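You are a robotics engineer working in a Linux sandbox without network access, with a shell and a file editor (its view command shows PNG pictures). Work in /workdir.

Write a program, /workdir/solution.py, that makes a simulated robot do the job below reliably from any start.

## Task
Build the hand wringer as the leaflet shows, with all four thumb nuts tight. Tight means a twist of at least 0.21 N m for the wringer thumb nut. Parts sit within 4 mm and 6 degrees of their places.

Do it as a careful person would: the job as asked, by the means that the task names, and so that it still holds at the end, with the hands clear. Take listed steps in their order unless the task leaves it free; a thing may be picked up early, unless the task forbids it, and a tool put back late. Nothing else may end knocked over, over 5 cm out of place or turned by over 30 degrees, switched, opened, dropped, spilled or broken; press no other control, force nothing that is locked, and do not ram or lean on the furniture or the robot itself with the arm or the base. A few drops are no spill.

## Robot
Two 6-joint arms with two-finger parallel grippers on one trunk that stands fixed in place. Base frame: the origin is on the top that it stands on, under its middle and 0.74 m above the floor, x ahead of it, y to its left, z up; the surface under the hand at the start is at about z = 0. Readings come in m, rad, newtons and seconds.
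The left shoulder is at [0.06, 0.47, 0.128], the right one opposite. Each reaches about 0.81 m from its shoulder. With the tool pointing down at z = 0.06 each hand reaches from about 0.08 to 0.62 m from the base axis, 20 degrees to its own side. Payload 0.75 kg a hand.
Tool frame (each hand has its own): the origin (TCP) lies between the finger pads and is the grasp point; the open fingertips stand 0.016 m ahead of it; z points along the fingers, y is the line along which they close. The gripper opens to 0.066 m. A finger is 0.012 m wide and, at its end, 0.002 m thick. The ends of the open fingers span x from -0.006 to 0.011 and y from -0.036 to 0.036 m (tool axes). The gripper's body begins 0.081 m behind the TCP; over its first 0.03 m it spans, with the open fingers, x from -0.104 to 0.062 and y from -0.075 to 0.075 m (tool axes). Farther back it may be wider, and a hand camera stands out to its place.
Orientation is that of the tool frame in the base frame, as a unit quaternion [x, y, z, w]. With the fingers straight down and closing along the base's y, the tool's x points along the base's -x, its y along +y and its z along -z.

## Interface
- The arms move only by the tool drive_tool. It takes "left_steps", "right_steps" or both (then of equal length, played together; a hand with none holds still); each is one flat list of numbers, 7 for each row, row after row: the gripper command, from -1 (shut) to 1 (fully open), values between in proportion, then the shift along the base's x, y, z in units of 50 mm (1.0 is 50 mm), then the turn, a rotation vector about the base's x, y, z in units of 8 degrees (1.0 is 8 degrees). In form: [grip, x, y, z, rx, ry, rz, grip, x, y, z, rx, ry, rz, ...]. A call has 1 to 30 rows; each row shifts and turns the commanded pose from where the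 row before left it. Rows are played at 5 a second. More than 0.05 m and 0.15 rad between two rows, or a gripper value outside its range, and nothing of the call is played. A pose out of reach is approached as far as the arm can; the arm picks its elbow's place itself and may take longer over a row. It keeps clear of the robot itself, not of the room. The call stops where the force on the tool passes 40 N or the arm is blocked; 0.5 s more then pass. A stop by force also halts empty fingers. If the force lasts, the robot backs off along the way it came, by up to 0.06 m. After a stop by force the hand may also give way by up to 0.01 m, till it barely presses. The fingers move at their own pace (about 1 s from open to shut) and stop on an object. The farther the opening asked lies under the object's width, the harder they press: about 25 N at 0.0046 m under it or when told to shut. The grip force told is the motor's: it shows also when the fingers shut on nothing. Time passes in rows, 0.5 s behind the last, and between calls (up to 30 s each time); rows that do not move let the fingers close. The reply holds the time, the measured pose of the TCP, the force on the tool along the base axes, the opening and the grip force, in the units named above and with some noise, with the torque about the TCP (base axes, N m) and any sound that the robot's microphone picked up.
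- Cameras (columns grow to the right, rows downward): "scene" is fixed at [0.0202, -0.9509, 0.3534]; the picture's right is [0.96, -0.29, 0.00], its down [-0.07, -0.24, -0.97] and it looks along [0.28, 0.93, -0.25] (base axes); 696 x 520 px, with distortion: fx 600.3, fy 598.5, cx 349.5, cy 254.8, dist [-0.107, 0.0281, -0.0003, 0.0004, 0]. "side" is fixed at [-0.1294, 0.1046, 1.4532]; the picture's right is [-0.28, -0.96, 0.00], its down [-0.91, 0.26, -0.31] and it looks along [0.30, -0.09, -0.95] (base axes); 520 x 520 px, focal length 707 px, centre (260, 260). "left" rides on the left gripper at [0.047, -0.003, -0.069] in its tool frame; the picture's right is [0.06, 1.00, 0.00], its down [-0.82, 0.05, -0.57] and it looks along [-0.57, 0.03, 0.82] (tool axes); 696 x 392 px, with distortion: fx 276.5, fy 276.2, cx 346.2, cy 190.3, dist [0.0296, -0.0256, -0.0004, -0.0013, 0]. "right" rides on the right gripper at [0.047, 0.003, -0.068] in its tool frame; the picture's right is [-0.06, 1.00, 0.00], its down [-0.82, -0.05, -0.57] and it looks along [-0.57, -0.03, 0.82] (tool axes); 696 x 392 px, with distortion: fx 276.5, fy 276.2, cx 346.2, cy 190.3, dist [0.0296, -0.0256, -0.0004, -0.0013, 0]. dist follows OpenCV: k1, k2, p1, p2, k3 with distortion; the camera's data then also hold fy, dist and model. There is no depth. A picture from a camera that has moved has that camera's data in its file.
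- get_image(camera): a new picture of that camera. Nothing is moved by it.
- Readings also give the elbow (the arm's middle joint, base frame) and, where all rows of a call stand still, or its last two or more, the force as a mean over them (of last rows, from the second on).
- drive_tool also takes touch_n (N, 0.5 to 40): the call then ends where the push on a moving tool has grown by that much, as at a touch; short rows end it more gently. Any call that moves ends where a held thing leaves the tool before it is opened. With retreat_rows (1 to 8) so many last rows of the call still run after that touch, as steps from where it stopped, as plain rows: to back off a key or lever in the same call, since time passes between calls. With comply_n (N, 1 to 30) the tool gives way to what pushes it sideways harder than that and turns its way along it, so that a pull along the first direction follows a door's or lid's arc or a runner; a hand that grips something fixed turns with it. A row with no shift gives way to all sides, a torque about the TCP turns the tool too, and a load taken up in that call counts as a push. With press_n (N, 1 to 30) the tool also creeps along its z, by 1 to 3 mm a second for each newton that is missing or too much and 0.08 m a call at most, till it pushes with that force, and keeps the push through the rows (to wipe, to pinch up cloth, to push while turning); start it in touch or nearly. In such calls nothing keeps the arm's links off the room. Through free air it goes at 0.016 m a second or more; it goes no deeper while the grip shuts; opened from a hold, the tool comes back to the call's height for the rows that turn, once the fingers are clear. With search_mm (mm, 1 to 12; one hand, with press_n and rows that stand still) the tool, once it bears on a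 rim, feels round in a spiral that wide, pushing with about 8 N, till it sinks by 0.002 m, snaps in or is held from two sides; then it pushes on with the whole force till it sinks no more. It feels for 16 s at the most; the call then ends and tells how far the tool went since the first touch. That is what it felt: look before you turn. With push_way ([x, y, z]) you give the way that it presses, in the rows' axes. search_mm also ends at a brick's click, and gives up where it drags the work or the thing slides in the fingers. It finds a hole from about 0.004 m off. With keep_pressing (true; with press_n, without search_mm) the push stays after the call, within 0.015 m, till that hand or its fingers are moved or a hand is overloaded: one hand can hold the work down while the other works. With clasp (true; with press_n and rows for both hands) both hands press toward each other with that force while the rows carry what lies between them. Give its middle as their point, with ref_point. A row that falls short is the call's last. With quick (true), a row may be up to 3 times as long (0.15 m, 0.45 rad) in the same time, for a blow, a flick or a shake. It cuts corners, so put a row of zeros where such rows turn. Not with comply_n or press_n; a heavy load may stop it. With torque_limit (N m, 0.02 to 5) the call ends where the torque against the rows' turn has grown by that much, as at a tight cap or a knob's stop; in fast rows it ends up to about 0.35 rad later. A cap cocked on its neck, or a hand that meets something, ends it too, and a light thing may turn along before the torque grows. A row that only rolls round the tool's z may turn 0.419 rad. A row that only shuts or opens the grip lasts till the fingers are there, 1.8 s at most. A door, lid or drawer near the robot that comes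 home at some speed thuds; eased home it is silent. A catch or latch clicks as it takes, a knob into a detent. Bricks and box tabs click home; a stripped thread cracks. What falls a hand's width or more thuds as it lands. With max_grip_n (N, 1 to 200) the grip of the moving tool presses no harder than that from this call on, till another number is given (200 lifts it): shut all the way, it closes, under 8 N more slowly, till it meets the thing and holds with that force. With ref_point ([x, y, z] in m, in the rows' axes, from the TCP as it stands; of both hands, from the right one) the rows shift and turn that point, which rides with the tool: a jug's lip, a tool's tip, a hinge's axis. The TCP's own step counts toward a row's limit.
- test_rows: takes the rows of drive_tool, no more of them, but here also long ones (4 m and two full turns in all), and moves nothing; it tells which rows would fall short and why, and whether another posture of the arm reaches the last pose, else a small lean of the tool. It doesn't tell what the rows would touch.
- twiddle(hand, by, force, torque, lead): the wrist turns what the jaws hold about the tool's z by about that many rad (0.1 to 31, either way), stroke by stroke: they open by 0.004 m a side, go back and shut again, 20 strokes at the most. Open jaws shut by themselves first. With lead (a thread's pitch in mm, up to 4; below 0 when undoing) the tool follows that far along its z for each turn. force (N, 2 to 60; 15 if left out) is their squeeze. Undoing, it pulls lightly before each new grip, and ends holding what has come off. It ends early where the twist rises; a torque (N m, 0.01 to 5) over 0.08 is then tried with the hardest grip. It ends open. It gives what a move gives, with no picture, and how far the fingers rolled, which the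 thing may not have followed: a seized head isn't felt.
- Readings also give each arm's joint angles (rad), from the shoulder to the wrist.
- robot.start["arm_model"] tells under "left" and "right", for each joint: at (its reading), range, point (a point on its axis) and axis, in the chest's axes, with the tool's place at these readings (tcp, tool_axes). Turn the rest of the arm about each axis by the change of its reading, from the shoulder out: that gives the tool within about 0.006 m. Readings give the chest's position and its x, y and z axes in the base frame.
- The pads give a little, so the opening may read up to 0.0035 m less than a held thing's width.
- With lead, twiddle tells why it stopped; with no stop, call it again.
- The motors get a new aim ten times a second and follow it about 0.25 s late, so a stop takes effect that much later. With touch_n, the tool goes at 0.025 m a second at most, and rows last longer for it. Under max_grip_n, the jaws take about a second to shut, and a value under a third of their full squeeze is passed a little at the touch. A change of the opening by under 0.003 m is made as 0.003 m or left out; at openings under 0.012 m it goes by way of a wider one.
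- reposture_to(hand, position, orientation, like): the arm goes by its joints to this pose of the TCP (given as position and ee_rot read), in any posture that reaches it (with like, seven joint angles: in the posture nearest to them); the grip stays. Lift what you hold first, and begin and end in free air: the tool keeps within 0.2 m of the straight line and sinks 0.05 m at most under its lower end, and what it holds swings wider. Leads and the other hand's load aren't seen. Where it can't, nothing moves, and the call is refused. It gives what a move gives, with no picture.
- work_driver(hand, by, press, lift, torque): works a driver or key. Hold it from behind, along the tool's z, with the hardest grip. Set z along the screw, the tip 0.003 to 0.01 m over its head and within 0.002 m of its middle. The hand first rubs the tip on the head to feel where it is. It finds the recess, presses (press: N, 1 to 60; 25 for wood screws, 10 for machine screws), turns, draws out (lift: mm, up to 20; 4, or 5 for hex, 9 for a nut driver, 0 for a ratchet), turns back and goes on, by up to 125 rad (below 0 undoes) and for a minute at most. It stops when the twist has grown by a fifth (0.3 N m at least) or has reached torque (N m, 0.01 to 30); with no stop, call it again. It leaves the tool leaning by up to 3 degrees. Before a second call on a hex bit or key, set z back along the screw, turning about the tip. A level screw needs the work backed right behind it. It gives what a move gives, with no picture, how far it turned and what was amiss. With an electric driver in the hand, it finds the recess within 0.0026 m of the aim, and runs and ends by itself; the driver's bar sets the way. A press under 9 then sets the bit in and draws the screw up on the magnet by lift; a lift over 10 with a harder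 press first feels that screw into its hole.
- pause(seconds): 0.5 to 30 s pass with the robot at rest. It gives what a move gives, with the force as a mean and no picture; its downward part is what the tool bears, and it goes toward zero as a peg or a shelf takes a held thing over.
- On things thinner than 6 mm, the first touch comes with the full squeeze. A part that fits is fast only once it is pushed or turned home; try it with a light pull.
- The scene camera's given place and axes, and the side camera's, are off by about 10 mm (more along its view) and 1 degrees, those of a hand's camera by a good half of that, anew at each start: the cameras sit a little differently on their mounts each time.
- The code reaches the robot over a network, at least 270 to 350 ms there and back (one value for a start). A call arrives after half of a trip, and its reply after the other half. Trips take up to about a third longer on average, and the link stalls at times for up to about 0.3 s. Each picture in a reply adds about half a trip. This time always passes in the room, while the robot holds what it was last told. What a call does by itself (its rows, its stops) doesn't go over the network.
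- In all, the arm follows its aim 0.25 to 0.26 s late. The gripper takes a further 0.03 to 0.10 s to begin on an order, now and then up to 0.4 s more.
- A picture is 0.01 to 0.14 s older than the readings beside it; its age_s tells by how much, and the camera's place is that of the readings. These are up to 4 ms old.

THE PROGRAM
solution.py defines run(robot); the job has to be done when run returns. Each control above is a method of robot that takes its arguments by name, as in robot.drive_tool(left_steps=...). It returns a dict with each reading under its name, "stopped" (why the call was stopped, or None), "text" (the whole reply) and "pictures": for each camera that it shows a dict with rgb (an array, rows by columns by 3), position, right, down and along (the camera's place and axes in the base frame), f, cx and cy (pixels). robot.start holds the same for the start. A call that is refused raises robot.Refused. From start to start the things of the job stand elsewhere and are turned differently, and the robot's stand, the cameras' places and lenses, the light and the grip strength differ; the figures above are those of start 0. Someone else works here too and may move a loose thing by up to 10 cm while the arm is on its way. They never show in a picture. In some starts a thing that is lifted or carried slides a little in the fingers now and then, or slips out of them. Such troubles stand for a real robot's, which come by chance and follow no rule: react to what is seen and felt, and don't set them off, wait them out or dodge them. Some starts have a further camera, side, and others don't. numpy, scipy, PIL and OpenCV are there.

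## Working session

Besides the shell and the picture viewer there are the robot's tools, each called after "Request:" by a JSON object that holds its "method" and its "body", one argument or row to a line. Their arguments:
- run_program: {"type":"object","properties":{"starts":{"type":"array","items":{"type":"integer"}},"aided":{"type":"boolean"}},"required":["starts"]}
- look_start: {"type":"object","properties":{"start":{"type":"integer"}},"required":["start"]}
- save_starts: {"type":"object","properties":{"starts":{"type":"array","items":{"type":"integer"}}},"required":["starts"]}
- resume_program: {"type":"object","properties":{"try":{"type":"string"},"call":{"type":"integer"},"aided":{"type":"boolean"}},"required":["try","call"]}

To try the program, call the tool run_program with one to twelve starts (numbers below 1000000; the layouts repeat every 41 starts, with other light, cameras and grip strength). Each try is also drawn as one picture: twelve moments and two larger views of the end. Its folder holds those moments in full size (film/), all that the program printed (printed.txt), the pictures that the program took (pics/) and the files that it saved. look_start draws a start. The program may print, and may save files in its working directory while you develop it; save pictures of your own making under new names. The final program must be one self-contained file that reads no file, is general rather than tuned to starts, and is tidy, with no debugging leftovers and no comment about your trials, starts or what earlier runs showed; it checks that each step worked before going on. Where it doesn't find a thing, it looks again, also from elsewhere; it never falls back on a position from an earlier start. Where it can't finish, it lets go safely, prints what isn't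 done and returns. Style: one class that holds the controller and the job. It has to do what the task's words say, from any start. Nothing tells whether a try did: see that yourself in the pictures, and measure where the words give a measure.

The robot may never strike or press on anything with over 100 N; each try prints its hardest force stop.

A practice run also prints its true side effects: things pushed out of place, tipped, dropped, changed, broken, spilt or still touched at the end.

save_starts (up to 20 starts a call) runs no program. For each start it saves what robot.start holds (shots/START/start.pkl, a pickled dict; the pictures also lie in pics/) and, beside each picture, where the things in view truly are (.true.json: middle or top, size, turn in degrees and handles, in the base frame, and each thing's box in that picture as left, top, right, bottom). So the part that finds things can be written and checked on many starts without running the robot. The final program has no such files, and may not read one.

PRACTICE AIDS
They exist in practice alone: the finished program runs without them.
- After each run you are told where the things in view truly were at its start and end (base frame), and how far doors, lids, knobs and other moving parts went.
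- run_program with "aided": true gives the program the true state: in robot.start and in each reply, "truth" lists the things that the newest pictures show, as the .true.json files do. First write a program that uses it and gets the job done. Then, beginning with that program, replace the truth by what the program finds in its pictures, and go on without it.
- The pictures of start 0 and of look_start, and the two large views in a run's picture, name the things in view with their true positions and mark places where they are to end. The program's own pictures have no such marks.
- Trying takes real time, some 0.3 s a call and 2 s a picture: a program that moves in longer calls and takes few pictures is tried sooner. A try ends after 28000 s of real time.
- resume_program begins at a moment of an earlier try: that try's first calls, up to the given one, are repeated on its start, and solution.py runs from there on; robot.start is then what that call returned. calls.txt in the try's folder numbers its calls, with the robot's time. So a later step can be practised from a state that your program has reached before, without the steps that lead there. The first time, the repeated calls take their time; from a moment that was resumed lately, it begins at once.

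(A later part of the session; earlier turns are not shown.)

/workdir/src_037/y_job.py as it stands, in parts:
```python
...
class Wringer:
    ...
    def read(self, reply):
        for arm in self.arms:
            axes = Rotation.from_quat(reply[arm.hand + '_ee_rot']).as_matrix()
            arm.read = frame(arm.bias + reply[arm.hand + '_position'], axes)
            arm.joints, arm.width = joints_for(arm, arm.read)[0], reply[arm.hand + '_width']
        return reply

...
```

```bash
cd /workdir; cat > /tmp/n1.py <<'E'
import glob,re,ast,numpy as np
for f in sorted(glob.glob('/workdir/runs/0[123]*/log.txt')):
    L=open(f).read().split('\n'); out={}; winds=[]
    for l in L:
        if l.startswith('  WIND'): winds.append(l)
        m=re.match(r'  NT (\w+) t (\d+) \[(.*?)\] (\[.*\])',l)
        if m:
            p=np.array(m[3].split(),float); T=[t for t in ast.literal_eval(m[4]) if t[0][2]>158]
            key=(int(p[0]>425),int(p[1]>0)); t=[t for t in T if np.hypot(t[0][0]-p[0],t[0][1]-p[1])<20]
            w=''.join('%s%s '%(re.search(r'lim 0(\.\d+)',x)[1],'S'+re.search(r'ang (-?\d+)',x)[1] if 'True' in x else '') for x in winds[-3:]) if m[1]!='spun' else ''
            out.setdefault(key,[]).append('%s[%d: %s]%s'%(m[1],len(winds),w.strip(),'%d/%d'%(t[0][0][2],t[0][1]) if t else '?')); winds=[]
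    for k,v in out.items(): print(f.split('/')[3].replace('_start','_'),k,' '.join(x for x in v if not x.startswith('spun')))
E
python /tmp/n1.py | tail -100 | cut -c1-200
```

```text
021_33 (1, 0) snug[10: .20 .20 .20S21]165/19 snug[3: .33 .33 .22S30]163/-143 snug[2: .33 .22S22]163/-146
021_33 (0, 0) snug[6: .20 .20 .20S54]165/134 tight[3: .33 .33 .22S-0]163/-15
021_33 (0, 1) snug[3: .20 .20 .20S7]165/-145
021_33 (1, 1) 
021_34 (1, 1) snug[12: .20 .20 .20S15]165/75 tight[1: .33S16]163/-76
021_34 (1, 0) snug[9: .20 .20 .20S53]165/26 tight[1: .33S37]163/-102
021_34 (0, 1) snug[6: .20 .20 .20S31]165/-79 tight[1: .33S7]163/135
021_34 (0, 0) snug[6: .20 .20 .20S53]165/-106 tight[1: .33S31]163/104
021_37 (0, 1) snug[6: .20 .20 .20S46]165/-138 tight[1: .33S23]163/86
021_37 (1, 0) snug[12: .20 .20 .20S30]165/-25 tight[1: .33S8]163/159
021_37 (1, 1) snug[6: .20 .20 .20S45]165/83 tight[1: .33S30]163/-70
021_37 (0, 0) snug[5: .20 .20 .20S76]165/86 tight[1: .33S22]163/-59
021_39 (0, 1) snug[4: .20 .20 .20S8]165/91 snug[3: .33 .22 .20S45]164/159 tight[1: .33S8]163/-70
021_39 (1, 1) snug[10: .20 .20 .20S22]165/155 tight[1: .33S30]163/5
021_39 (1, 0) snug[10: .20 .20 .20S29]165/178 tight[1: .33S-1]163/22
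021_39 (0, 0) snug[6: .20 .20 .20S61]165/52 tight[1: .33S8]163/-113
025_64 (1, 1) snug[10: .20 .20 .20S45]165/2 tight[1: .33S23]163/-164
025_64 (0, 1) snug[1: .20S86]165/-164 snug[5: .20 .20 .20S92]164/96 tight[2: .33 .22S-0]163/86
025_64 (1, 0) snug[10: .20 .20 .20S30]165/-38 tight[2: .33 .22S7]163/-164
025_64 (0, 0) snug[6: .20 .20 .20S37]165/-131 tight[2: .33 .22S23]163/88
025_65 (1, 1) snug[12: .20 .20 .20S7]165/-104 tight[1: .33S7]163/115
025_65 (0, 0) snug[6: .20 .20 .20S46]165/-165 tight[1: .33S23]163/53
025_65 (1, 0) snug[10: .20 .20 .20S22]165/161 tight[1: .33S38]163/14
025_65 (0, 1) snug[6: .20 .20 .20S37]165/131 tight[1: .33S7]163/-18
025_66 (1, 1) snug[15: .20 .20 .20S22]165/-147 tight[1: .33S22]163/44
025_66 (1, 0) snug[6: .20 .20 .20S8]165/157 tight[1: .33S14]163/9
025_66 (0, 1) snug[4: .20 .20 .20S23]164/122 tight[1: .33S30]163/91
025_66 (0, 0) snug[6: .20 .20 .20S61]165/66 tight[1: .33S7]163/-80
025_67 (1, 1) snug[11: .20 .20 .20S39]165/21 tight[1: .33S16]163/-105
025_67 (0, 0) snug[6: .20 .20 .20S53]165/44 tight[1: .33S23]163/-99
025_67 (1, 0) snug[10: .20 .20 .20S15]165/-65 tight[1: .33S22]163/151
025_67 (0, 1) snug[6: .20 .20 .20S30]165/-49 tight[1: .33S7]163/165
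025_68 (0, 0) snug[6: .20 .20 .20S54]165/-105 tight[1: .33S31]163/104
025_68 (0, 1) snug[6: .20 .20 .20S7]165/-48 tight[1: .33S14]163/158
025_68 (1, 1) snug[11: .20 .20 .20S46]165/-177 tight[1: .33S23]163/42
025_68 (1, 0) snug[8: .20 .20 .20S38]165/-136 tight[2: .33 .22S45]163/67
025_69 (1, 1) snug[10: .20 .20 .20S47]165/-168 tight[1: .33S22]163/45
025_69 (1, 0) snug[10: .20 .20 .20S15]165/-21 tight[1: .33S31]163/-156
025_69 (0, 0) snug[6: .20 .20 .20S54]165/-54 tight[2: .33 .22S-0]163/166
025_69 (0, 1) snug[6: .20 .20 .20S23]165/-27 tight[2: .33 .22S-0]163/-164
025_70 (1, 1) snug[7: .20 .20 .20S53]165/141 snug[3: .33 .22 .20S37]164/129 tight[1: .33S14]163/-11
025_70 (1, 0) snug[11: .20 .20 .20S14]165/74 tight[1: .33S22]163/-123
025_70 (0, 1) snug[6: .20 .20 .20S68]165/40 tight[1: .33S14]163/-112
025_70 (0, 0) snug[6: .20 .20 .20S77]165/164 tight[1: .33S30]163/-11
025_72 (1, 1) snug[12: .20 .20 .20S7]165/74 tight[1: .33S14]163/-73
025_72 (0, 0) snug[6: .20 .20 .20S38]165/-93 tight[1: .33S15]163/124
025_72 (0, 1) snug[6: .20 .20 .20S30]165/-117 tight[1: .33S15]163/95
025_72 (1, 0) snug[11: .20 .20 .20S23]165/-173 tight[1: .33S24]163/54
025_73 (0, 1) snug[6: .20 .20 .20S54]165/-175 tight[1: .33S23]163/23
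025_73 (1, 1) snug[10: .20 .20 .20S23]165/82 tight[1: .33S31]163/-58
025_73 (0, 0) snug[6: .20 .20 .20S39]165/-116 tight[1: .33S15]163/91
025_73 (1, 0) snug[10: .20 .20 .20S15]165/-61 tight[1: .33S15]163/158
025_74 (1, 0) snug[11: .20 .20 .20S15]165/-63 snug[3: .33 .22 .20S22]163/157 snug[3: .33 .22 .20S21]163/156 tight[2: .33 .22S15]163/154
025_74 (0, 0) snug[6: .20 .20 .20S46]165/-137 tight[2: .33 .22S23]163/81
025_74 (1, 1) snug[12: .20 .20 .20S22]165/166 snug[4: .22 .20 .20S-1]163/38 tight[2: .33 .22S-0]163/32
025_74 (0, 1) snug[6: .20 .20 .20S22]165/-27 tight[2: .33 .22S30]163/-161
025_75 (1, 1) snug[14: .20 .20 .20S7]165/115 tight[2: .33 .22S7]163/-66
025_75 (1, 0) snug[12: .20 .20 .20S46]165/70 tight[2: .33 .22S14]163/-89
025_75 (0, 1) snug[6: .20 .20 .20S53]165/-79 tight[2: .33 .22S-0]163/141
025_75 (0, 0) snug[6: .20 .20 .20S37]165/-77 tight[2: .33 .22S14]163/153
027_40 (1, 1) snug[12: .20 .20 .20S38]165/-26 tight[1: .33S15]163/168
027_40 (0, 0) snug[1: .20S15]165/73 snug[7: .20 .20 .20S53]165/58 tight[2: .33 .22S-1]163/-133
027_40 (0, 1) snug[6: .20 .20 .20S15]165/-18 tight[1: .33S30]163/-156
027_40 (1, 0) snug[11: .20 .20 .20S46]165/-134 tight[1: .33S23]163/84
027_76 (1, 1) snug[5: .20 .20 .20S91]165/52 tight[2: .33 .22S6]163/-52
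027_76 (0, 1) snug[7: .20 .20 .20S61]165/161 tight[2: .33 .22S6]163/9
027_76 (1, 0) snug[12: .20 .20 .20S22]165/-175 tight[1: .33S23]163/19
027_76 (0, 0) snug[5: .20 .20 .20S92]165/-111 tight[2: .33 .22S-0]163/111
027_82 (1, 1) snug[10: .20 .20 .20S31]165/-114 tight[1: .33S7]163/86
027_82 (0, 1) snug[6: .20 .20 .20S54]165/94 snug[3: .33 .22 .20S0]163/-70 tight[2: .33 .22S-0]163/-71
027_82 (0, 0) snug[6: .20 .20 .20S37]165/-123 tight[2: .33 .22S14]163/92
027_82 (1, 0) snug[10: .20 .20 .20S46]165/-62 tight[2: .33 .22S16]163/153
027_83 (1, 1) snug[11: .20 .20 .20S46]165/120 tight[1: .33S23]163/-24
027_83 (0, 1) snug[6: .20 .20 .20S15]165/37 tight[2: .33 .22S-0]163/-100
027_83 (0, 0) snug[6: .20 .20 .20S54]165/-161 tight[2: .33 .22S-1]163/48
027_83 (1, 0) snug[11: .20 .20 .20S31]165/65 tight[2: .33 .22S-0]163/-74
027_86 (1, 1) snug[14: .20 .20 .20S15]165/92 tight[1: .33S22]163/-44
027_86 (0, 0) snug[6: .20 .20 .20S23]165/89 tight[2: .33 .22S14]163/-85
027_86 (0, 1) snug[5: .20 .20 .20S15]165/-41 tight[1: .33S16]163/-168
027_86 (1, 0) snug[6: .20 .20 .20S23]165/76 tight[2: .33 .22S6]163/-74
027_87 (1, 1) snug[10: .20 .20 .20S23]165/-96 tight[1: .33S8]163/117
027_87 (0, 0) snug[6: .20 .20 .20S46]165/74 tight[1: .33S22]163/-66
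027_87 (0, 1) snug[6: .20 .20 .20S37]165/-138 tight[1: .33S38]163/73
027_87 (1, 0) snug[10: .20 .20 .20S14]165/-23 tight[1: .33S14]163/-171
027_89 (0, 1) snug[6: .20 .20 .20S31]165/5 tight[2: .33 .22S-0]163/-132
027_89 (0, 0) snug[8: .20 .20 .20S15]165/6 snug[5: .20 .20 .20S85]164/-103 tight[1: .33S31]163/-136
027_89 (1, 1) snug[3: .20 .20 .20S16]164/74 tight[1: .33S22]163/-47
027_89 (1, 0) snug[10: .20 .20 .20S7]165/173 tight[1: .33S54]163/32
027_91 (0, 1) snug[6: .20 .20 .20S31]165/34 tight[2: .33 .22S8]163/-113
027_91 (0, 0) snug[6: .20 .20 .20S23]165/176 tight[1: .33S15]163/37
027_91 (1, 1) snug[6: .20 .20 .20S15]165/80 tight[1: .33S23]163/-59
027_91 (1, 0) snug[12: .20 .20 .20S31]165/-116 tight[1: .33S14]163/62
027_92 (0, 1) snug[6: .20 .20 .20S38]165/154 tight[2: .33 .22S15]163/0
027_92 (0, 0) snug[6: .20 .20 .20S53]165/-77 tight[1: .33S31]163/135
027_92 (1, 1) snug[10: .20 .20 .20S23]165/-127 tight[1: .33S38]163/90
027_92 (1, 0) snug[10: .20 .20 .20S44]165/-14 tight[1: .33S22]163/179
027_93 (1, 1) snug[11: .20 .20 .20S46]165/120 tight[2: .33 .22S23]163/-25
027_93 (1, 0) snug[11: .20 .20 .20S14]165/18 tight[2: .33 .22S37]163/-102
027_93 (0, 1) snug[6: .20 .20 .20S39]165/121 tight[2: .33 .22S15]163/-30
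027_93 (0, 0) snug[2: .20 .20S15]165/173 snug[6: .20 .20 .20S7]164/61 tight[1: .33S15]163/34
```

```bash
cd /workdir; ls; cmp solution.py old/solution_037.py && echo same; wc -l solution.py; ls src
```

```text
__pycache__
b1.py
b2.py
b3.py
bench.pkl
bench.py
build.sh
cache
crop.py
dev.py
e1.py
e2.py
ed.py
hb.py
hb2.py
hb3.py
hn.py
kin.py
lg.py
lt.py
lx.py
mkbench.py
models.py
nutx.py
old
p1.py
pics
pl.py
ps.py
rb.py
rp.py
runs
sheet.py
shots
show.sh
solution.py
src
src_015
src_017
src_018
src_020
src_021
src_023
src_025
src_026
src_027
src_028
src_035
src_037
st1.py
start0
t10.py
t11.py
t12.py
t13.py
t14.py
t20.py
t21.py
t22.py
t9.py
tile.py
tmp_a.py
tr.py
truth.py
u1.py
u10.py
u11.py
u12.py
u13.py
u2.py
u3.py
u4.py
u5.py
u6.py
u7.py
u8.py
u9.py
v
v1.py
v2.py
vis.py
w1.py
w10.py
w2.py
w3.py
w4.py
w5.py
w6.py
w7.py
w8.py
w9.py
zoom.py
same
2338 solution.py
a_geom.py
b_shape.py
c_pic.py
d_arm.py
e_fingers.py
f_calib.py
g_search.py
h_parts.py
i_room.py
j_plan.py
k_find.py
y_job.py
```

```bash
cd /workdir; grep -n "def " solution.py
```

```text
21:def turn(rotvec):
25:def rotvec_of(matrix):
29:def frame(origin=(0, 0, 0), axes=np.eye(3)):
36:def inverse(pose):
40:def carry(pose, points):
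44:def nudged(pose, step):
49:def shifted(poses, offset):
53:def backed_off(tools, distance):
57:def step_between(start, end):
62:def gap_between(start, end):
68:def unit(vector):
72:def ramp(values, low, high):
76:def yawed(degrees):
80:def heading(vector):
84:def angle_between(a, b):
88:def swing(a, b):
95:def inside(shape, points):
105:def make_shape(boxes=(), cylinders=(), mouths=(), rings=(), spacing=3.0):
116:    def add_circle(centre, axis, radius, is_hole):
147:def joined(shape, others):
155:def radius_of(shape):
159:def blocked(shape, points, eye, grow=-0.15 * MM):
183:def edge_samples(shape, eye):
199:def distance_to(shape, points):
201:    def combined(gaps):
212:def hull_points(shape):
222:def surface_points(shape, spacing):
224:    def spread(low, high):
242:def make_view(picture):
258:def halved(view):
265:def project(view, points):
270:def sight(view, pixels):
276:def point_at_height(view, pixels, height):
281:def sample(image, pixels):
289:def falls_on(mask, pixels):
296:def is_in_sight(view, points):
303:def silhouette(view, shape, pose, corner=(0, 0), size=None):
312:def visible_edges(view, shape, pose, covers=()):
329:def crowds(edges):
337:def contrast(change, level):
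345:def find_edges(view, edges, reach):
363:def edge_slopes(view, edges, pose, pivot):
372:def edge_misfit(view, edges, pose, spread):
381:def firmness(shift_mm, turn_degrees, axes=np.eye(3)):
388:def fit_pose(view, shape, pose, belief, covers=(), reach=6, believed=None):
412:def make_arm(start, hand):
427:def spun(axis, angles):
436:def linkage(arm, joints):
449:def joints_for(arm, poses):
466:def gravity_torques(arm, joints, load=0.0):
482:def finger_outlines(width):
486:def mask_fingers(view, tool, width):
496:def find_camera_mount(views, stated, width):
527:def true_joints(arm, joints, errors):
531:def true_tool(arm, joints):
535:def readings_for(arm, poses):
543:def find_bias(views):
550:def camera_mount(arm, errors):
555:def make_sighting(arm, view, fit):
565:def calibrate(arms, sightings, station):
569:    def placed(values):
572:    def misfits(values):
591:def edge_field(view):
604:def match_shape(view, shape, pose, likeness, reach):
637:def likeliest(view, shape, poses, nominal, covers, count):
665:def bearing_block(y, bottom, top, lower_notch, upper_notch):
670:def bores(places, levels, radius=4.6):
700:def fingers_at(width_mm):
705:def spins(axis, count, flip=None):
711:def grasps_about(closing, approach, width, points, pitches, shallower=(0,), cost=0.0):
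722:def distinct(rotations, symmetries):
731:def make_kind(name, shape, colour, symmetries, grasps, places, way_in, squeeze=200, rests=(Z,), leans=(), mass=0.03,
736:    def turned(ups, step):
748:def make_part(kind, pose):
752:def over_rods(bottom):
821:def probes_of(shape):
827:def make_room(things, station, shunned=()):
833:def hand_bodies(width, held=None):
839:def placed_on(tool, bodies):
843:def arm_bodies(arm, joints):
850:def height_over_ground(room, points):
854:def clearance(room, bodies, tool):
869:def line_between(start, end, spacing):
876:def joint_line(arm, start, end, spacing):
884:def find_route(room, arm, bodies, start, goal, margin):
890:    def is_free(a, b):
897:    def lifted(joints, by):
900:    def ways_out(joints, tool):
926:def posture_costs(arm, room, tools, width, goal, leeway):
950:def crowding(room, tool, width, way, back, leeway):
965:def cheapest(estimates, cost_of, tries):
975:def make_goal(room, poses, way, costs=0.0, lean=61, is_source=False, is_final=False, needs_top_view=False):
981:def make_approach(arm, room, goal, grasps, leeway=0):
991:    def best_with(g):
998:def approach_to(arm, goal, kind, leeway=0):
1004:def ways_to_pick(arm, room, part):
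1009:def plan_transfer(arm, room, part, goal):
1015:    def cost_of(g):
1024:def picking_cost(arm, room, part):
1029:def is_under(things, station, part):
1035:def way_up(arm, room, tool, is_covered):
1037:    def merit(way):
1047:def way_out(tool, kind, way):
1053:def onward_costs(arm, room, kind, variants, onward):
1066:    def cost_of(p, index):
1074:def relay_goal(arms, room, kind, station, onward):
1097:def viewpoints(arm, points, distance, direction):
1110:def blur_of(view, shape, pose, covers, focus, belief):
1117:def sighting_poses(arm, tool, station, things, focus):
1130:def turning_stroke(arm, room, nut, leans=(0, 12, -12, 24, -24, 36, -36, 48, -48)):
1151:def patch_around(centre, half):
1160:def tints_of(rgb):
1166:def mat_tints(views, station):
1176:def likeness_of(view, colour):
1194:def search_station(view, pose, reach):
1202:def fit_station(view, pose, covers=()):
1211:def fit_standing(view, shape, pose, covers):
1221:def gaps_under(station, shape, pose):
1233:def grounded(station, shape, pose):
1238:def on_both_ends(station, shape, pose):
1248:def oddness(station, shape, pose):
1255:def covers_of(view, things, pose, radius):
1257:    def spread(centre, size):
1268:def is_overturned(view, kind, pose):
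1275:def rated(view, kind, fit):
1277:    def likeness_within(shape, colour):
1288:def fit_mounted(view, kind, poses, covers):
1296:def fit_lying(view, kind, station, pose, covers, reach=6):
1312:def fit_astray(view, kind, station, place, covers):
1320:def search_part(view, kind, station, spot, reach, things):
1324:    def matches(picture, poses, slide, trust):
1348:def rating_in_all(views, kind, station, pose, things):
1350:    def shown(view):
1359:def hunting_ground(view, kind, station, things, near):
1378:def hunt(views, kind, station, things, count, near=None):
1404:def overlap(shape, pose, other):
1408:def aligned(kind, pose, reference):
1417:def flattening(view, point, share):
1424:def fit_held(view, kind, tool, held, covers):
1439:    def merit(fit):
1477:    def __init__(self, robot):
1495:    def read(self, reply):
1503:    def command_for(arm, joints):
1508:    def drive(self, arm, rows, **options):
1516:    def follow(self, arm, path, trust=0.5, opening=None, **options):
1547:    def tool(self, arm):
1550:    def glide(self, arm, poses, pace=NEAR_PACE, trust=0.5, **options):
1558:    def settle(self, arm, pose, run_up, tolerance=0.5 * MM):
1570:    def things(self, *left_out):
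1580:    def room(self, *extra, without=()):
1585:    def other(self, arm):
1588:    def travel(self, arm, goals):
1600:    def travel_to(self, arm, pose):
1603:    def make_way_for(self, arm):
1608:    def set_opening(self, arm, opening, **options):
1614:    def snap(self, arm):
1621:    def located(view):
1630:    def set_mount(arm, mount):
1635:    def look_at(self, arm, points, distance, direction=-Z):
1643:    def find_station(self):
1653:    def calibrate_hands(self):
1676:    def locate_base(self):
1691:    def built(self):
1698:    def loose(self, kind):
1701:    def fitted(self):
1704:    def stack(self):
1708:    def missing(self, kind):
1711:    def forget(self, part):
1715:    def examine(self, view, part, reach):
1733:    def confirm(self, view, part):
1741:    def check_parts(self, view, besides=None):
1750:    def survey(self, kinds):
1771:    def collect(self, views, kind):
1780:    def look_closely(self, part, arm=None):
1790:    def goals_for(self, kind, place):
1800:    def choose(self, parts, goals):
1813:    def working_at(self, tool):
1821:    def pick(self, plan):
1847:    def grip(self, arm, part, meant, width):
1857:    def is_holding(self, arm):
1863:    def has_slid(held, limit):
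1868:    def check_grip(self, arm):
1880:    def deliver(self, arm, goals):
1898:    def tool_for(self, arm, pose):
1901:    def let_go(self, arm, way=()):
1910:    def put_down(self, arm, target, way):
1917:    def leave(self, arm):
1923:    def base_in(self, view, shape, covers, least_support=0.28):
1934:    def take_aim(self, arm, hover):
1943:    def bring(self, arm, poses, pace=NEAR_PACE, trust=0.5):
1946:    def line_up(self, arm, place, way):
1958:    def seat(self, arm, place, way):
1976:    def lift_off(self, arm, target, way):
1980:    def release(self, arm, place, target, way):
1994:    def take_back(self, arm, held, tool, target, way):
2010:    def offset_in(self, view, part, highest=0):
2017:    def shows_in_place(self, view, part):
2021:    def is_in_place(self, arm, part):
2026:    def has_slid_in(self, kind, place):
2035:    def look_for_stray(self, kind, place):
2042:    def heights(self, arm, pose):
2047:    def feel_about(self, arm, pose):
2053:    def tip_in(self, arm, target, reach):
2055:        def ways(side):
2074:    def sinks_to(self, arm, pose, pace, slack=6.5 * MM):
2081:    def goes_along(self, arm, pose, slack):
2088:    def enter(self, arm, over):
2104:    def slip_on(self, arm, target, height):
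2120:    def transfer(self, parts, goals):
2130:    def advance(self, parts, goals):
2138:    def places_aside(self, part):
2142:    def make_room_for(self, part):
2154:    def picking_cost(self, part, *extra):
2157:    def clear_the_wheel(self):
2170:    def install(self, kind, place):
2172:        def step(tries):
2189:    def attempt(self, action, *arguments):
2197:    def note(self, setback):
2200:    def recover(self):
2220:    def fingers_round(self, nut, level):
2244:    def wind(self, arm, stroke, torque, slowness=1):
2265:    def spin_down(self, nut):
2271:    def tighten(self, nut):
2285:    def tighten_nuts(self):
2301:    def assemble(self):
2315:    def stand_clear(self, arm):
2319:    def report(self):
2326:    def build(self):
2337:def run(robot):
```

```bash
cd /workdir; sed -n 1445,1700p solution.py
```

```text
FRICTION = np.array([5, 2, 7, 2.3, 2, 4.5]) * 1e-3
LOAD_FRICTION = np.array([0, 1.7, 0, 0, 0, 0]) * 1e-3
SAG = np.array([0, 3, 3, 12, 12, 0]) * 1e-3
FREE_PACE, CARRY_PACE, NEAR_PACE, TOUCH_PACE = 36 * MM, 24 * MM, 10 * MM, 3 * MM
SURVEY_SPOTS = [(-0.14, 0.29), (0.02, 0.29), (-0.2, 0.08), (-0.14, 0.42), (-0.24, -0.08), (-0.1, -0.12), (0.03, -0.25),
                (-0.11, -0.28), (-0.25, -0.25), (-0.2, -0.42), (-0.06, -0.45), (0.07, -0.42)]
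SEARCH_ORDER = (DRIVE_ROLLER, PRESSURE_ROLLER, YOKE, PAN, BUFFER, NUT, SHORT_BLOCK, TALL_BLOCK)
CLOSE_LOOKS = [(0.3, -0.2), (-0.15, 0.25), (0.65, 0.2), (0.1, -0.65)]
RELAY_COST = 2.5
AIM_OFFSETS = np.array([(0, 0, 0), (1, 1, 0), (-1, -1, 0), (1, -1, 0), (-1, 1, 0)]) * 1.4 * MM
FREE_RUN, LAST_RUN = 28.0, 18.0
SNUG_TORQUE, TIGHT_TORQUE, FIRM_TORQUE = 0.2, 0.22, 0.33


class Setback(Exception):
    """A step did not work out and has to be done again."""


class Stopped(Setback):
    """A move ended before its goal."""


class Twisted(Stopped):
    """A turn ended because the torque against it had grown as far as allowed."""


class OutOfReach(Setback):
    """There is no grasp that takes a part nearer to its place."""


class Wringer:
    def __init__(self, robot):
        self.robot = robot
        self.arms = [make_arm(robot.start, hand) for hand in ('left', 'right')]
        self.station, self.base, self.parts, self.last_seen = None, None, [], {}
        self.may_have_shifted, self.is_just_located, self.shunned, self.misses = False, True, [], Counter()
        self.read(robot.start)
        for arm in self.arms:
            arm.window = make_view(robot.start['pictures'][arm.hand])
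            arm.window.stated, arm.window.reading = arm.window.pose, arm.read
            arm.stated = inverse(arm.read) @ arm.window.stated
            self.set_mount(arm, arm.stated.copy())
            arm.errors, arm.drag, arm.held, arm.opening = np.zeros(18), np.zeros(6), None, FULL_OPENING
            arm.mat = np.array([0.1, 0.2, 5.0])
            arm.command, arm.is_unsure = self.command_for(arm, arm.joints), True
            arm.home = joints_for(arm, frame((0.26, 0.43 * arm.side, 0.3), np.diag([-1.0, 1, -1])))[0]

    # ------------------------------------------------------------ driving the arms

    def read(self, reply):
        for arm in self.arms:
            axes = Rotation.from_quat(reply[arm.hand + '_ee_rot']).as_matrix()
            arm.read = frame(arm.bias + reply[arm.hand + '_position'], axes)
            arm.joints, arm.width = joints_for(arm, arm.read)[0], reply[arm.hand + '_width']
        return reply

    @staticmethod
    def command_for(arm, joints):
        """The pose to command so that the soft joints come to rest at these angles, given the way they last moved."""
        torques = gravity_torques(arm, joints, arm.held.part.kind.mass if arm.held else 0)
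        return linkage(arm, joints + arm.drag * (FRICTION + LOAD_FRICTION * abs(torques)) - SAG * torques).tool

    def drive(self, arm, rows, **options):
        grip = 2 * min(arm.opening / FULL_OPENING, 1) - 1
        steps = [float(value) for row in rows for value in (grip, *row[:3] / 0.05, *np.degrees(row[3:]) / 8)]
        try:
            return self.read(self.robot.drive_tool(**{arm.hand + '_steps': steps}, **options))
        except self.robot.Refused as refusal:
            return {'stopped': f'refused ({refusal})'}

    def follow(self, arm, path, trust=0.5, opening=None, **options):
        """Drives along joint angles, a row each, after bringing the fingers to an opening if one is given.

        What is then missing corrects the belief about the commanded pose, by the share trust."""
        rows, aims, before = [], [], arm.joints
        if opening is not None:
            arm.opening, rows, aims = opening, [np.zeros(6)], [arm.command]
        for joints in path:
            arm.drag, before = np.clip(arm.drag + (joints - before) / 0.002, -1, 1), joints
            aim = self.command_for(arm, joints)
            step = step_between(arm.command, aim)
            count = int(max(np.linalg.norm(step[:3]) / 0.048, np.linalg.norm(step[3:]) / 0.148)) + 1
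            rows += [step / count] * count
            aims += [nudged(arm.command, step * (k + 1) / count) for k in range(count)]
            arm.command = aim
        rows, aims = rows + [np.zeros(6)], aims + [arm.command]
        for first in range(0, len(rows), 30):
            stop = self.drive(arm, rows[first:first + 30], **options)['stopped']
            if not stop and gap_between(arm.read, aims[first:first + 30][-1])[0] > 0.045:
                stop = 'it fell short of its way'
            if stop and 'torque grew' in stop:
                arm.command, arm.is_unsure = arm.read, True
                raise Twisted(stop)
            if stop:
                arm.command, arm.is_unsure = self.command_for(arm, arm.joints), True
                self.may_have_shifted = True
                raise Stopped(f'the {arm.hand} arm was stopped: {stop}')
        if trust:
            missing = step_between(arm.command, self.command_for(arm, arm.joints))
            arm.command, arm.is_unsure = nudged(arm.command, missing * (1 if arm.is_unsure else trust)), False

    def tool(self, arm):
        return true_tool(arm, arm.joints)

    def glide(self, arm, poses, pace=NEAR_PACE, trust=0.5, **options):
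        """Moves the tool along straight lines through one or more poses."""
        corners = [self.tool(arm), *np.reshape(poses, (-1, 4, 4))]
        path, spare = readings_for(arm, np.concatenate([line_between(a, b, pace) for a, b in zip(corners, corners[1:])]))
        if spare.min() < -0.15 or abs(np.diff(np.r_[[arm.joints], path], axis=0)).max() > 0.8:
            raise Setback(f'a straight way is out of the {arm.hand} arm\'s reach')
        self.follow(arm, path, trust, **options)

    def settle(self, arm, pose, run_up, tolerance=0.5 * MM):
        """Brings the tool exactly to a pose: by the same short run of all joints, till friction is allowed for."""
        target = readings_for(arm, pose)[0]
        run = target - readings_for(arm, shifted(pose, run_up))[0]
        start = target - np.where(run < 0, -1, 1) * np.maximum(abs(run), 0.007)
        for _ in range(4):
            self.follow(arm, [*joint_line(arm, arm.joints, start, NEAR_PACE), start,
                              *joint_line(arm, start, target, 5 * MM)], trust=0.9)
            missing = step_between(self.tool(arm), pose)
            if np.linalg.norm(missing[:2]) < tolerance and np.linalg.norm(missing[2:] * (1, 0.2, 0.2, 0.2)) < 2 * MM:
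                break

    def things(self, *left_out):
        """All that is known to stand on the table."""
        things = [Record(shape=ROBOT_FEET, pose=frame())]
        if self.station is None:
            return things + [Record(shape=UNSEEN_CLUTTER, pose=frame())]
        things += [Record(shape=STATION, pose=self.base), Record(shape=FIXTURES, pose=self.station),
                   Record(shape=LEAFLET, pose=self.station @ LEAFLET_POSE)]
        left_out += tuple(arm.held.part for arm in self.arms if arm.held)
        return things + [each for each in self.parts if all(each is not other for other in left_out)]

    def room(self, *extra, without=()):
        """What the hands have to keep clear of."""
        return make_room([*self.things(*without), Record(shape=WALLS, pose=frame()), *extra],
                         frame() if self.station is None else self.station, self.shunned)

    def other(self, arm):
        return self.arms[arm is self.arms[0]]

    def travel(self, arm, goals):
        """Moves through free air to the first of some sets of joint angles that there is a way to."""
        room = self.room(*arm_bodies(self.other(arm), self.other(arm).joints))
        for margin, goal in product((AMPLE, 6 * MM), goals):
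            route = find_route(room, arm, hand_bodies(max(arm.width, arm.opening), arm.held), arm.joints, goal, margin)
            if route is not None:
                path = [arm.joints] + [joints for start, end in zip([arm.joints] + route, route)
                                       for joints in joint_line(arm, start, end, CARRY_PACE if arm.held else FREE_PACE)]
                easing = [path[-1] + share * (path[-2:][0] - path[-1]) for share in (0.45, 0.15, 0)]
                return self.follow(arm, path[1:-1] + easing)
        raise Setback(f'there is no free way for the {arm.hand} arm')

    def travel_to(self, arm, pose):
        self.travel(arm, [readings_for(arm, pose)[0]])

    def make_way_for(self, arm):
        other = self.other(arm)
        if abs(other.joints - other.home)[:3].max() > 0.1:
            self.travel(other, [other.home])

    def set_opening(self, arm, opening, **options):
        arm.opening = opening
        self.drive(arm, [np.zeros(6)] * 2, **options)

    # ------------------------------------------------------------ looking

    def snap(self, arm):
        view = make_view(self.robot.get_image(camera=arm.hand)['pictures'][arm.hand])
        view.arm, view.stated, view.reading, view.width = arm, view.pose, arm.read, arm.width
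        arm.joints = self.located(view).joints
        return view

    @staticmethod
    def located(view):
        """The view, with its camera where the arm's calibration puts it and without the fingers."""
        view.joints = joints_for(view.arm, view.stated @ inverse(view.arm.stated))[0]
        tool = true_tool(view.arm, view.joints)
        view.pose = tool @ camera_mount(view.arm, view.arm.errors)
        mask_fingers(view, tool, view.width)
        return view

    @staticmethod
    def set_mount(arm, mount):
        """Notes where the camera sits on the tool, and with that its window between the open fingers."""
        arm.mount = arm.window.pose = mount
        mask_fingers(arm.window, frame(), FULL_OPENING)

    def look_at(self, arm, points, distance, direction=-Z):
        room, bodies = self.room(), hand_bodies(FULL_OPENING)
        self.travel(arm, islice((joints for joints in viewpoints(arm, points, distance, np.array(direction, float))
                                 if clearance(room, bodies, true_tool(arm, joints)) >= AMPLE), 3))
        if arm.opening < FULL_OPENING:
            self.set_opening(arm, FULL_OPENING)
        return self.snap(arm)

    def find_station(self):
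        arm = self.arms[1]
        self.make_way_for(arm)
        for x, y in product((0.4, 0.28), (0, -0.15, 0.15)):
            view = self.look_at(arm, patch_around((x, y, 0.05), 0.12), 0.36, (0, 0.5, -1))
            pose, score = search_station(view, frame((x, y, MAT_TOP)), 0.2)
            if score > 0.6:
                return pose
        raise Setback('the base of the wringer is nowhere to be seen')

    def calibrate_hands(self):
        """Finds the station, and from it how the hands and their cameras truly lie."""
        station, views = self.find_station(), []
        for arm in self.arms[::-1]:
            self.make_way_for(arm)
            own = [self.look_at(arm, carry(station, STATION.corners), distance, (ahead, -across * arm.side, -1))
                   for distance, ahead, across in ((0.28, 0, 0.4), (0.28, 0.7, 0.2), (0.42, 0.7, 1.1), (0.4, -0.1, 1.3),
                                                   (0.26, 0, 0.9))]
            arm.stated[:3, 3], arm.bias = find_bias([arm.window, *own])
            self.set_mount(arm, find_camera_mount(own, arm.stated, FULL_OPENING))
            views += own
        fits = [fit_station(view, search_station(self.located(view), station, 0.04)[0]) for view in views]
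        for _ in range(3):
            best = {arm.hand: max(fit.support for view, fit in zip(views, fits) if view.arm is arm) for arm in self.arms}
            sightings = [make_sighting(view.arm, view, fit) for view, fit in zip(views, fits)
                         if fit.support > 0.85 * best[view.arm.hand]]
            station = calibrate(self.arms, sightings, station)
            fits = [fit_station(self.located(view), station) for view in views]
        self.station = self.base = station
        for arm in self.arms:
            arm.mat = mat_tints([view for view in views if view.arm is arm], station)
        self.last_seen = {kind.name: (station @ kind.cradle)[:3, 3] for kind in LEAFLET_ORDER if kind.is_roller}

    def locate_base(self):
        """Looks whether the wringer's base, which stands loose on the mat, has been shifted with all that is on it."""
        arm = max(self.arms, key=lambda each: abs(each.joints - each.home)[:3].max())
        self.make_way_for(arm)
        view = self.look_at(arm, carry(self.base, STATION.corners), 0.3, (0.5, -0.4 * arm.side, -1))
        shape, nuts = self.built()
        stayed, moved = fit_pose(view, shape, self.base, firmness(0.7, 0.25), nuts, 5), fit_standing(view, shape, self.base, nuts)
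        level = frame((*moved.pose[:2, 3], MAT_TOP), yawed(heading(moved.pose[:, 0])))
        shift, turned = gap_between(self.base, level)
        if moved.support > max(stayed.support, 0.4) and (shift > 2.5 * MM or turned > 1):
            for part in self.fitted():
                part.pose = level @ inverse(self.base) @ part.pose
            self.base = level
        self.is_just_located = max(moved.support, stayed.support) > 0.4

    def built(self):
        """The shape of the wringer as far as it is built, and apart from it the nuts, whose height changes."""
        parts = [Record(shape=part.shape, pose=inverse(self.base) @ part.pose) for part in self.fitted() if part.kind is not NUT]
        return joined(STATION, parts), [part for part in self.fitted() if part.kind is NUT]

    # ------------------------------------------------------------ keeping track of the loose parts

    def loose(self, kind):
        return [part for part in self.parts if part.kind is kind and not part.is_fitted]
```

```bash
cd /workdir; sed -n 2185,2338p solution.py; sed -n 1128,1148p solution.py
```

```text
        vain_searches = []
        if not any(self.attempt(step, tries) for tries in range(24) if len(vain_searches) < len(CLOSE_LOOKS)):
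            raise Setback(f'the {kind.name} could not be fitted')

    def attempt(self, action, *arguments):
        """Does something; after a setback the hands are freed and it gives None."""
        try:
            self.recover()
            return action(*arguments)
        except (Setback, ArithmeticError, ValueError) as setback:
            self.note(setback)

    def note(self, setback):
        print(setback)

    def recover(self):
        """Frees the hands after a setback: what one still holds is put back, and what it has lost is looked for afresh."""
        for arm in self.arms:
            if arm.held:
                if not self.is_holding(arm):
                    self.forget(self.let_go(arm))
                    continue
                way = [shifted(arm.held.taken_at, 1 * MM * Z)]
                if gap_between(self.tool(arm), way[0])[0] > LIFT:
                    way = [*arm.held.way_up[::-1], *way]
                    self.travel_to(arm, way[0])
                self.glide(arm, way, 5 * MM, trust=0)
                self.leave(arm)
        if self.may_have_shifted and self.base is not None:
            self.may_have_shifted = False
            self.locate_base()

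    # ------------------------------------------------------------ the thumb nuts

    @contextmanager
    def fingers_round(self, nut, level):
        """Keeps open fingers round a nut as if it were at a level; gives the arm and the joint angles of its stroke."""
        arm = self.arms[int(nut.pose[1, 3] < self.base[1, 3])]
        tools = turning_stroke(arm, make_room(self.things(nut), self.station), frame((*nut.pose[:2, 3], MAT_TOP + level * MM)))
        if len(tools) < 3:
            raise Setback('there is no room to turn a thumb nut')
        self.make_way_for(arm)
        arm.opening = NUT_OPENING
        self.travel_to(arm, shifted(tools[len(tools) // 2], LIFT * Z))
        tools = self.base_in(self.snap(arm), *self.built()) @ inverse(self.base) @ tools
        self.follow(arm, readings_for(arm, shifted(tools[len(tools) // 2::-1], LIFT * Z))[0])
        self.settle(arm, shifted(tools[0], 22 * MM * Z), 12 * MM * Z, 1 * MM)
        try:
            self.glide(arm, tools[0], 4 * MM, trust=0)
            if gap_between(self.tool(arm), tools[0])[0] > 9 * MM:
                raise Setback('the fingers did not get round a thumb nut')
            yield arm, readings_for(arm, tools)[0]
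        except Setback:
            self.may_have_shifted = True
            raise
        finally:
            self.set_opening(arm, NUT_OPENING)
            self.glide(arm, shifted(self.tool(arm), LIFT * Z))

    def wind(self, arm, stroke, torque, slowness=1):
        """Turns a nut through one stroke and goes back with open fingers, unless the twist grows to a torque; tells if it did."""
        path = np.concatenate([np.linspace(a, b, slowness + 1)[1:] for a, b in zip(stroke, stroke[1:])])
        start = true_tool(arm, stroke[0])
        if (start - self.tool(arm))[2, 3] > 1.5 * MM:
            self.glide(arm, start, trust=0)
        try:
            self.follow(arm, path, trust=0, opening=0, torque_limit=torque, max_grip_n=200)
            is_stopped = False
        except Twisted:
            self.follow(arm, [stroke[np.linalg.norm(stroke - arm.joints, axis=1).argmin()]], trust=0)
            is_stopped = True
        if not 23 * MM < arm.width < 30 * MM:
            raise Setback('the fingers did not close on a thumb nut as they should')
        if not is_stopped:
            raised = readings_for(arm, shifted(true_tool(arm, stroke[::-1]), 4 * MM * Z))[0]
            self.follow(arm, [*raised, stroke[0]], opening=NUT_OPENING)
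            if gap_between(self.tool(arm), start)[0] > 6 * MM:
                raise Setback('the fingers have strayed from a thumb nut')
        return is_stopped

    def spin_down(self, nut):
        """Runs a nut most of its way down with the fingertips, which pass over the yoke's bar and so have long strokes."""
        with self.fingers_round(nut, NUT_ABOVE_BAR) as (arm, stroke):
            while nut.turned < FREE_RUN and not self.wind(arm, stroke, SNUG_TORQUE):
                nut.turned += STROKE_STEP * (len(stroke) - 1)

    def tighten(self, nut):
        """Turns a nut with a deep grip till the twist stops the hand. It is tight if that comes at once at the next visit.

        That visit begins with a firmer pull, in which weak fingers slip."""
        with self.fingers_round(nut, NUT_TIGHT) as (arm, stroke):
            count = int(LAST_RUN / (STROKE_STEP * (len(stroke) - 1)))
            pulls = [(stroke[:8], FIRM_TORQUE, 2), (stroke[:8], TIGHT_TORQUE, 2)] * nut.is_snug + [(stroke, SNUG_TORQUE)] * count
            stopped_in = next((index for index, pull in enumerate(pulls) if self.wind(arm, *pull)), np.inf)
        nut.pose = frame((*nut.pose[:2, 3], MAT_TOP + NUT_TIGHT * MM))
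        if nut.is_snug and stopped_in < 2:
            nut.is_tight = self.is_in_place(arm, nut)
            self.may_have_shifted |= not nut.is_tight
        nut.is_snug = True

    def tighten_nuts(self):
        """Runs all four nuts down, then goes round them till each has shown that it is tight."""
        nuts = [part for part in self.fitted() if part.kind is NUT]
        for nut in nuts:
            nut.turned, nut.is_snug = 0, False
            for _ in range(2):
                if nut.turned < FREE_RUN / 2:
                    self.attempt(self.spin_down, nut)
        for _ in range(8):
            nuts.reverse()
            for nut in nuts:
                if not nut.is_tight:
                    self.attempt(self.tighten, nut)

    # ------------------------------------------------------------ the whole job

    def assemble(self):
        """Puts all parts into their places, in the leaflet's order."""
        for _ in range(3):
            if self.station is None:
                self.attempt(self.calibrate_hands)
        if self.station is None:
            raise Setback('the hands could not find their bearings')
        self.attempt(self.survey, LEAFLET_ORDER)
        for kind in LEAFLET_ORDER:
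            if kind is DRIVE_ROLLER:
                self.clear_the_wheel()
            for place in kind.places:
                self.install(kind, place)

    def stand_clear(self, arm):
        self.travel(arm, [arm.home])
        return True

    def report(self):
        undone = [f'{kind.name}: {len(kind.places) - count} not fitted' for kind in LEAFLET_ORDER
                  if (count := sum(part.kind is kind for part in self.fitted())) < len(kind.places)]
        if (count := sum(part.is_tight for part in self.parts)) < len(NUT.places):
            undone.append(f'{NUT.name}: {len(NUT.places) - count} not shown to be tight')
        print('Not done: ' + '; '.join(undone) if undone else 'The wringer is built and its four thumb nuts are tight.')

    def build(self):
        try:
            self.assemble()
            self.tighten_nuts()
        except Setback as setback:
            self.note(setback)
        for arm in sorted(self.arms, key=lambda each: -abs(each.joints - each.home)[:3].max()):
            any(self.attempt(self.stand_clear, arm) for _ in range(3))
        self.report()


def run(robot):
    Wringer(robot).build()


def turning_stroke(arm, room, nut, leans=(0, 12, -12, 24, -24, 36, -36, 48, -48)):
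    """Tool poses that go clockwise round a tight nut's axis, as far as the arm and the yoke's bar allow."""
    best, (fingers, palm) = (-np.inf, []), hand_bodies(NUT_OPENING)
    for lean in np.radians(leans):
        axes = turn(Y * lean) @ np.diag([-1.0, 1, -1])
        depth = (NUT_GRIP_DEPTH - 5.2 * abs(np.sin(lean))) / np.cos(lean)
        grasp = frame((2 * Z - axes @ (4, 0, 16 - depth)) * MM, axes)
        tools = nut @ frame(axes=spun(2, -STROKE_STEP * np.arange(80))) @ grasp
        joints, spare = readings_for(arm, tools)
        spare, run = np.minimum(spare, readings_for(arm, shifted(tools, LIFT * Z))[1] + 0.1), []
        for index, tool in enumerate(tools):
            if (spare[index] < 0.12 or clearance(room, [palm], tool) < 10 * MM
                    or clearance(room, [fingers], shifted(tool, 3 * MM * Z)) < 3 * MM):
                run = []
                continue
            run = run[-27:] + [index] if run and abs(joints[index] - joints[index - 1]).max() < 0.4 else [index]
            merit = np.log(len(run)) - 0.6 * abs(lean) + min(spare[run].min(), 0.3)
            best = max(best, (merit, tools[run]), key=lambda each: each[0])
    return best[1]
```

```bash
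cd /workdir; ls runs/037_start129; grep -n "" runs/037_start129/printed.txt | tail -30; tail -60 runs/037_start129/calls.txt | cut -c1-260
```

```text
calls.txt
film
film.png
pics
printed.txt
solution.py
1:the drip pan is no longer where it was
2:the base of the wringer does not show where it was
3:the base of the wringer does not show where it was
4:the drive roller is no longer where it was
5:the drive roller is no longer where it was
6:the base of the wringer does not show where it was
7:the base of the wringer does not show where it was
8:the base of the wringer does not show where it was
9:the base of the wringer does not show where it was
10:the rubber buffer has shifted too far in the fingers
11:the base of the wringer does not show where it was
12:the rubber buffer has shifted too far in the fingers
13:the rubber buffer has shifted too far in the fingers
14:the rubber buffer does not go into its place
15:the rubber buffer has shifted too far in the fingers
16:the rubber buffer does not go into its place
17:the rubber buffer has shifted too far in the fingers
18:the rubber buffer has shifted too far in the fingers
19:the base of the wringer does not show where it was
20:the rubber buffer has shifted too far in the fingers
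21:the rubber buffer has shifted too far in the fingers
22:the yoke is no longer where it was
23:the base of the wringer does not show where it was
24:The wringer is built and its four thumb nuts are tight.
1924 4628.4 s drive_tool
1925 4628.8 s get_image
1926 4630.9 s drive_tool
1927 4633.0 s drive_tool
1928 4635.2 s drive_tool
1929 4637.4 s drive_tool
1930 4639.7 s drive_tool
1931 4644.0 s drive_tool
1932 4647.1 s drive_tool
1933 4652.8 s drive_tool
1934 4654.0 s drive_tool
1935 4655.5 s drive_tool
1936 4657.3 s drive_tool
1937 4657.6 s get_image
1938 4662.1 s drive_tool
1939 4666.3 s drive_tool
1940 4666.7 s get_image
1941 4669.0 s drive_tool
1942 4671.1 s drive_tool
1943 4673.3 s drive_tool
1944 4675.5 s drive_tool
1945 4677.8 s drive_tool
1946 4680.1 s drive_tool
1947 4684.0 s drive_tool
1948 4685.2 s drive_tool
1949 4687.1 s drive_tool
1950 4688.9 s drive_tool
1951 4689.2 s get_image
1952 4694.0 s drive_tool
1953 4698.1 s drive_tool
1954 4698.4 s get_image
1955 4701.2 s drive_tool
1956 4703.2 s drive_tool
1957 4705.5 s drive_tool
1958 4707.7 s drive_tool
1959 4712.7 s drive_tool
1960 4716.0 s drive_tool
1961 4721.1 s drive_tool
1962 4724.3 s drive_tool
1963 4730.6 s drive_tool
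1964 4734.8 s drive_tool
1965 4739.7 s drive_tool
1966 4744.1 s drive_tool
1967 4750.2 s drive_tool
1968 4751.5 s drive_tool
1969 4752.9 s drive_tool
1970 4754.8 s drive_tool
1971 4758.0 s drive_tool
1972 4758.4 s get_image
1973 4761.1 s drive_tool
1974 4763.2 s drive_tool
1975 4765.4 s drive_tool
1976 4767.7 s drive_tool
1977 4771.6 s drive_tool
1978 4772.9 s drive_tool
1979 4774.3 s drive_tool
1980 4776.1 s drive_tool
1981 4776.5 s get_image
1982 4780.8 s drive_tool
1983 4782.5 s drive_tool
```

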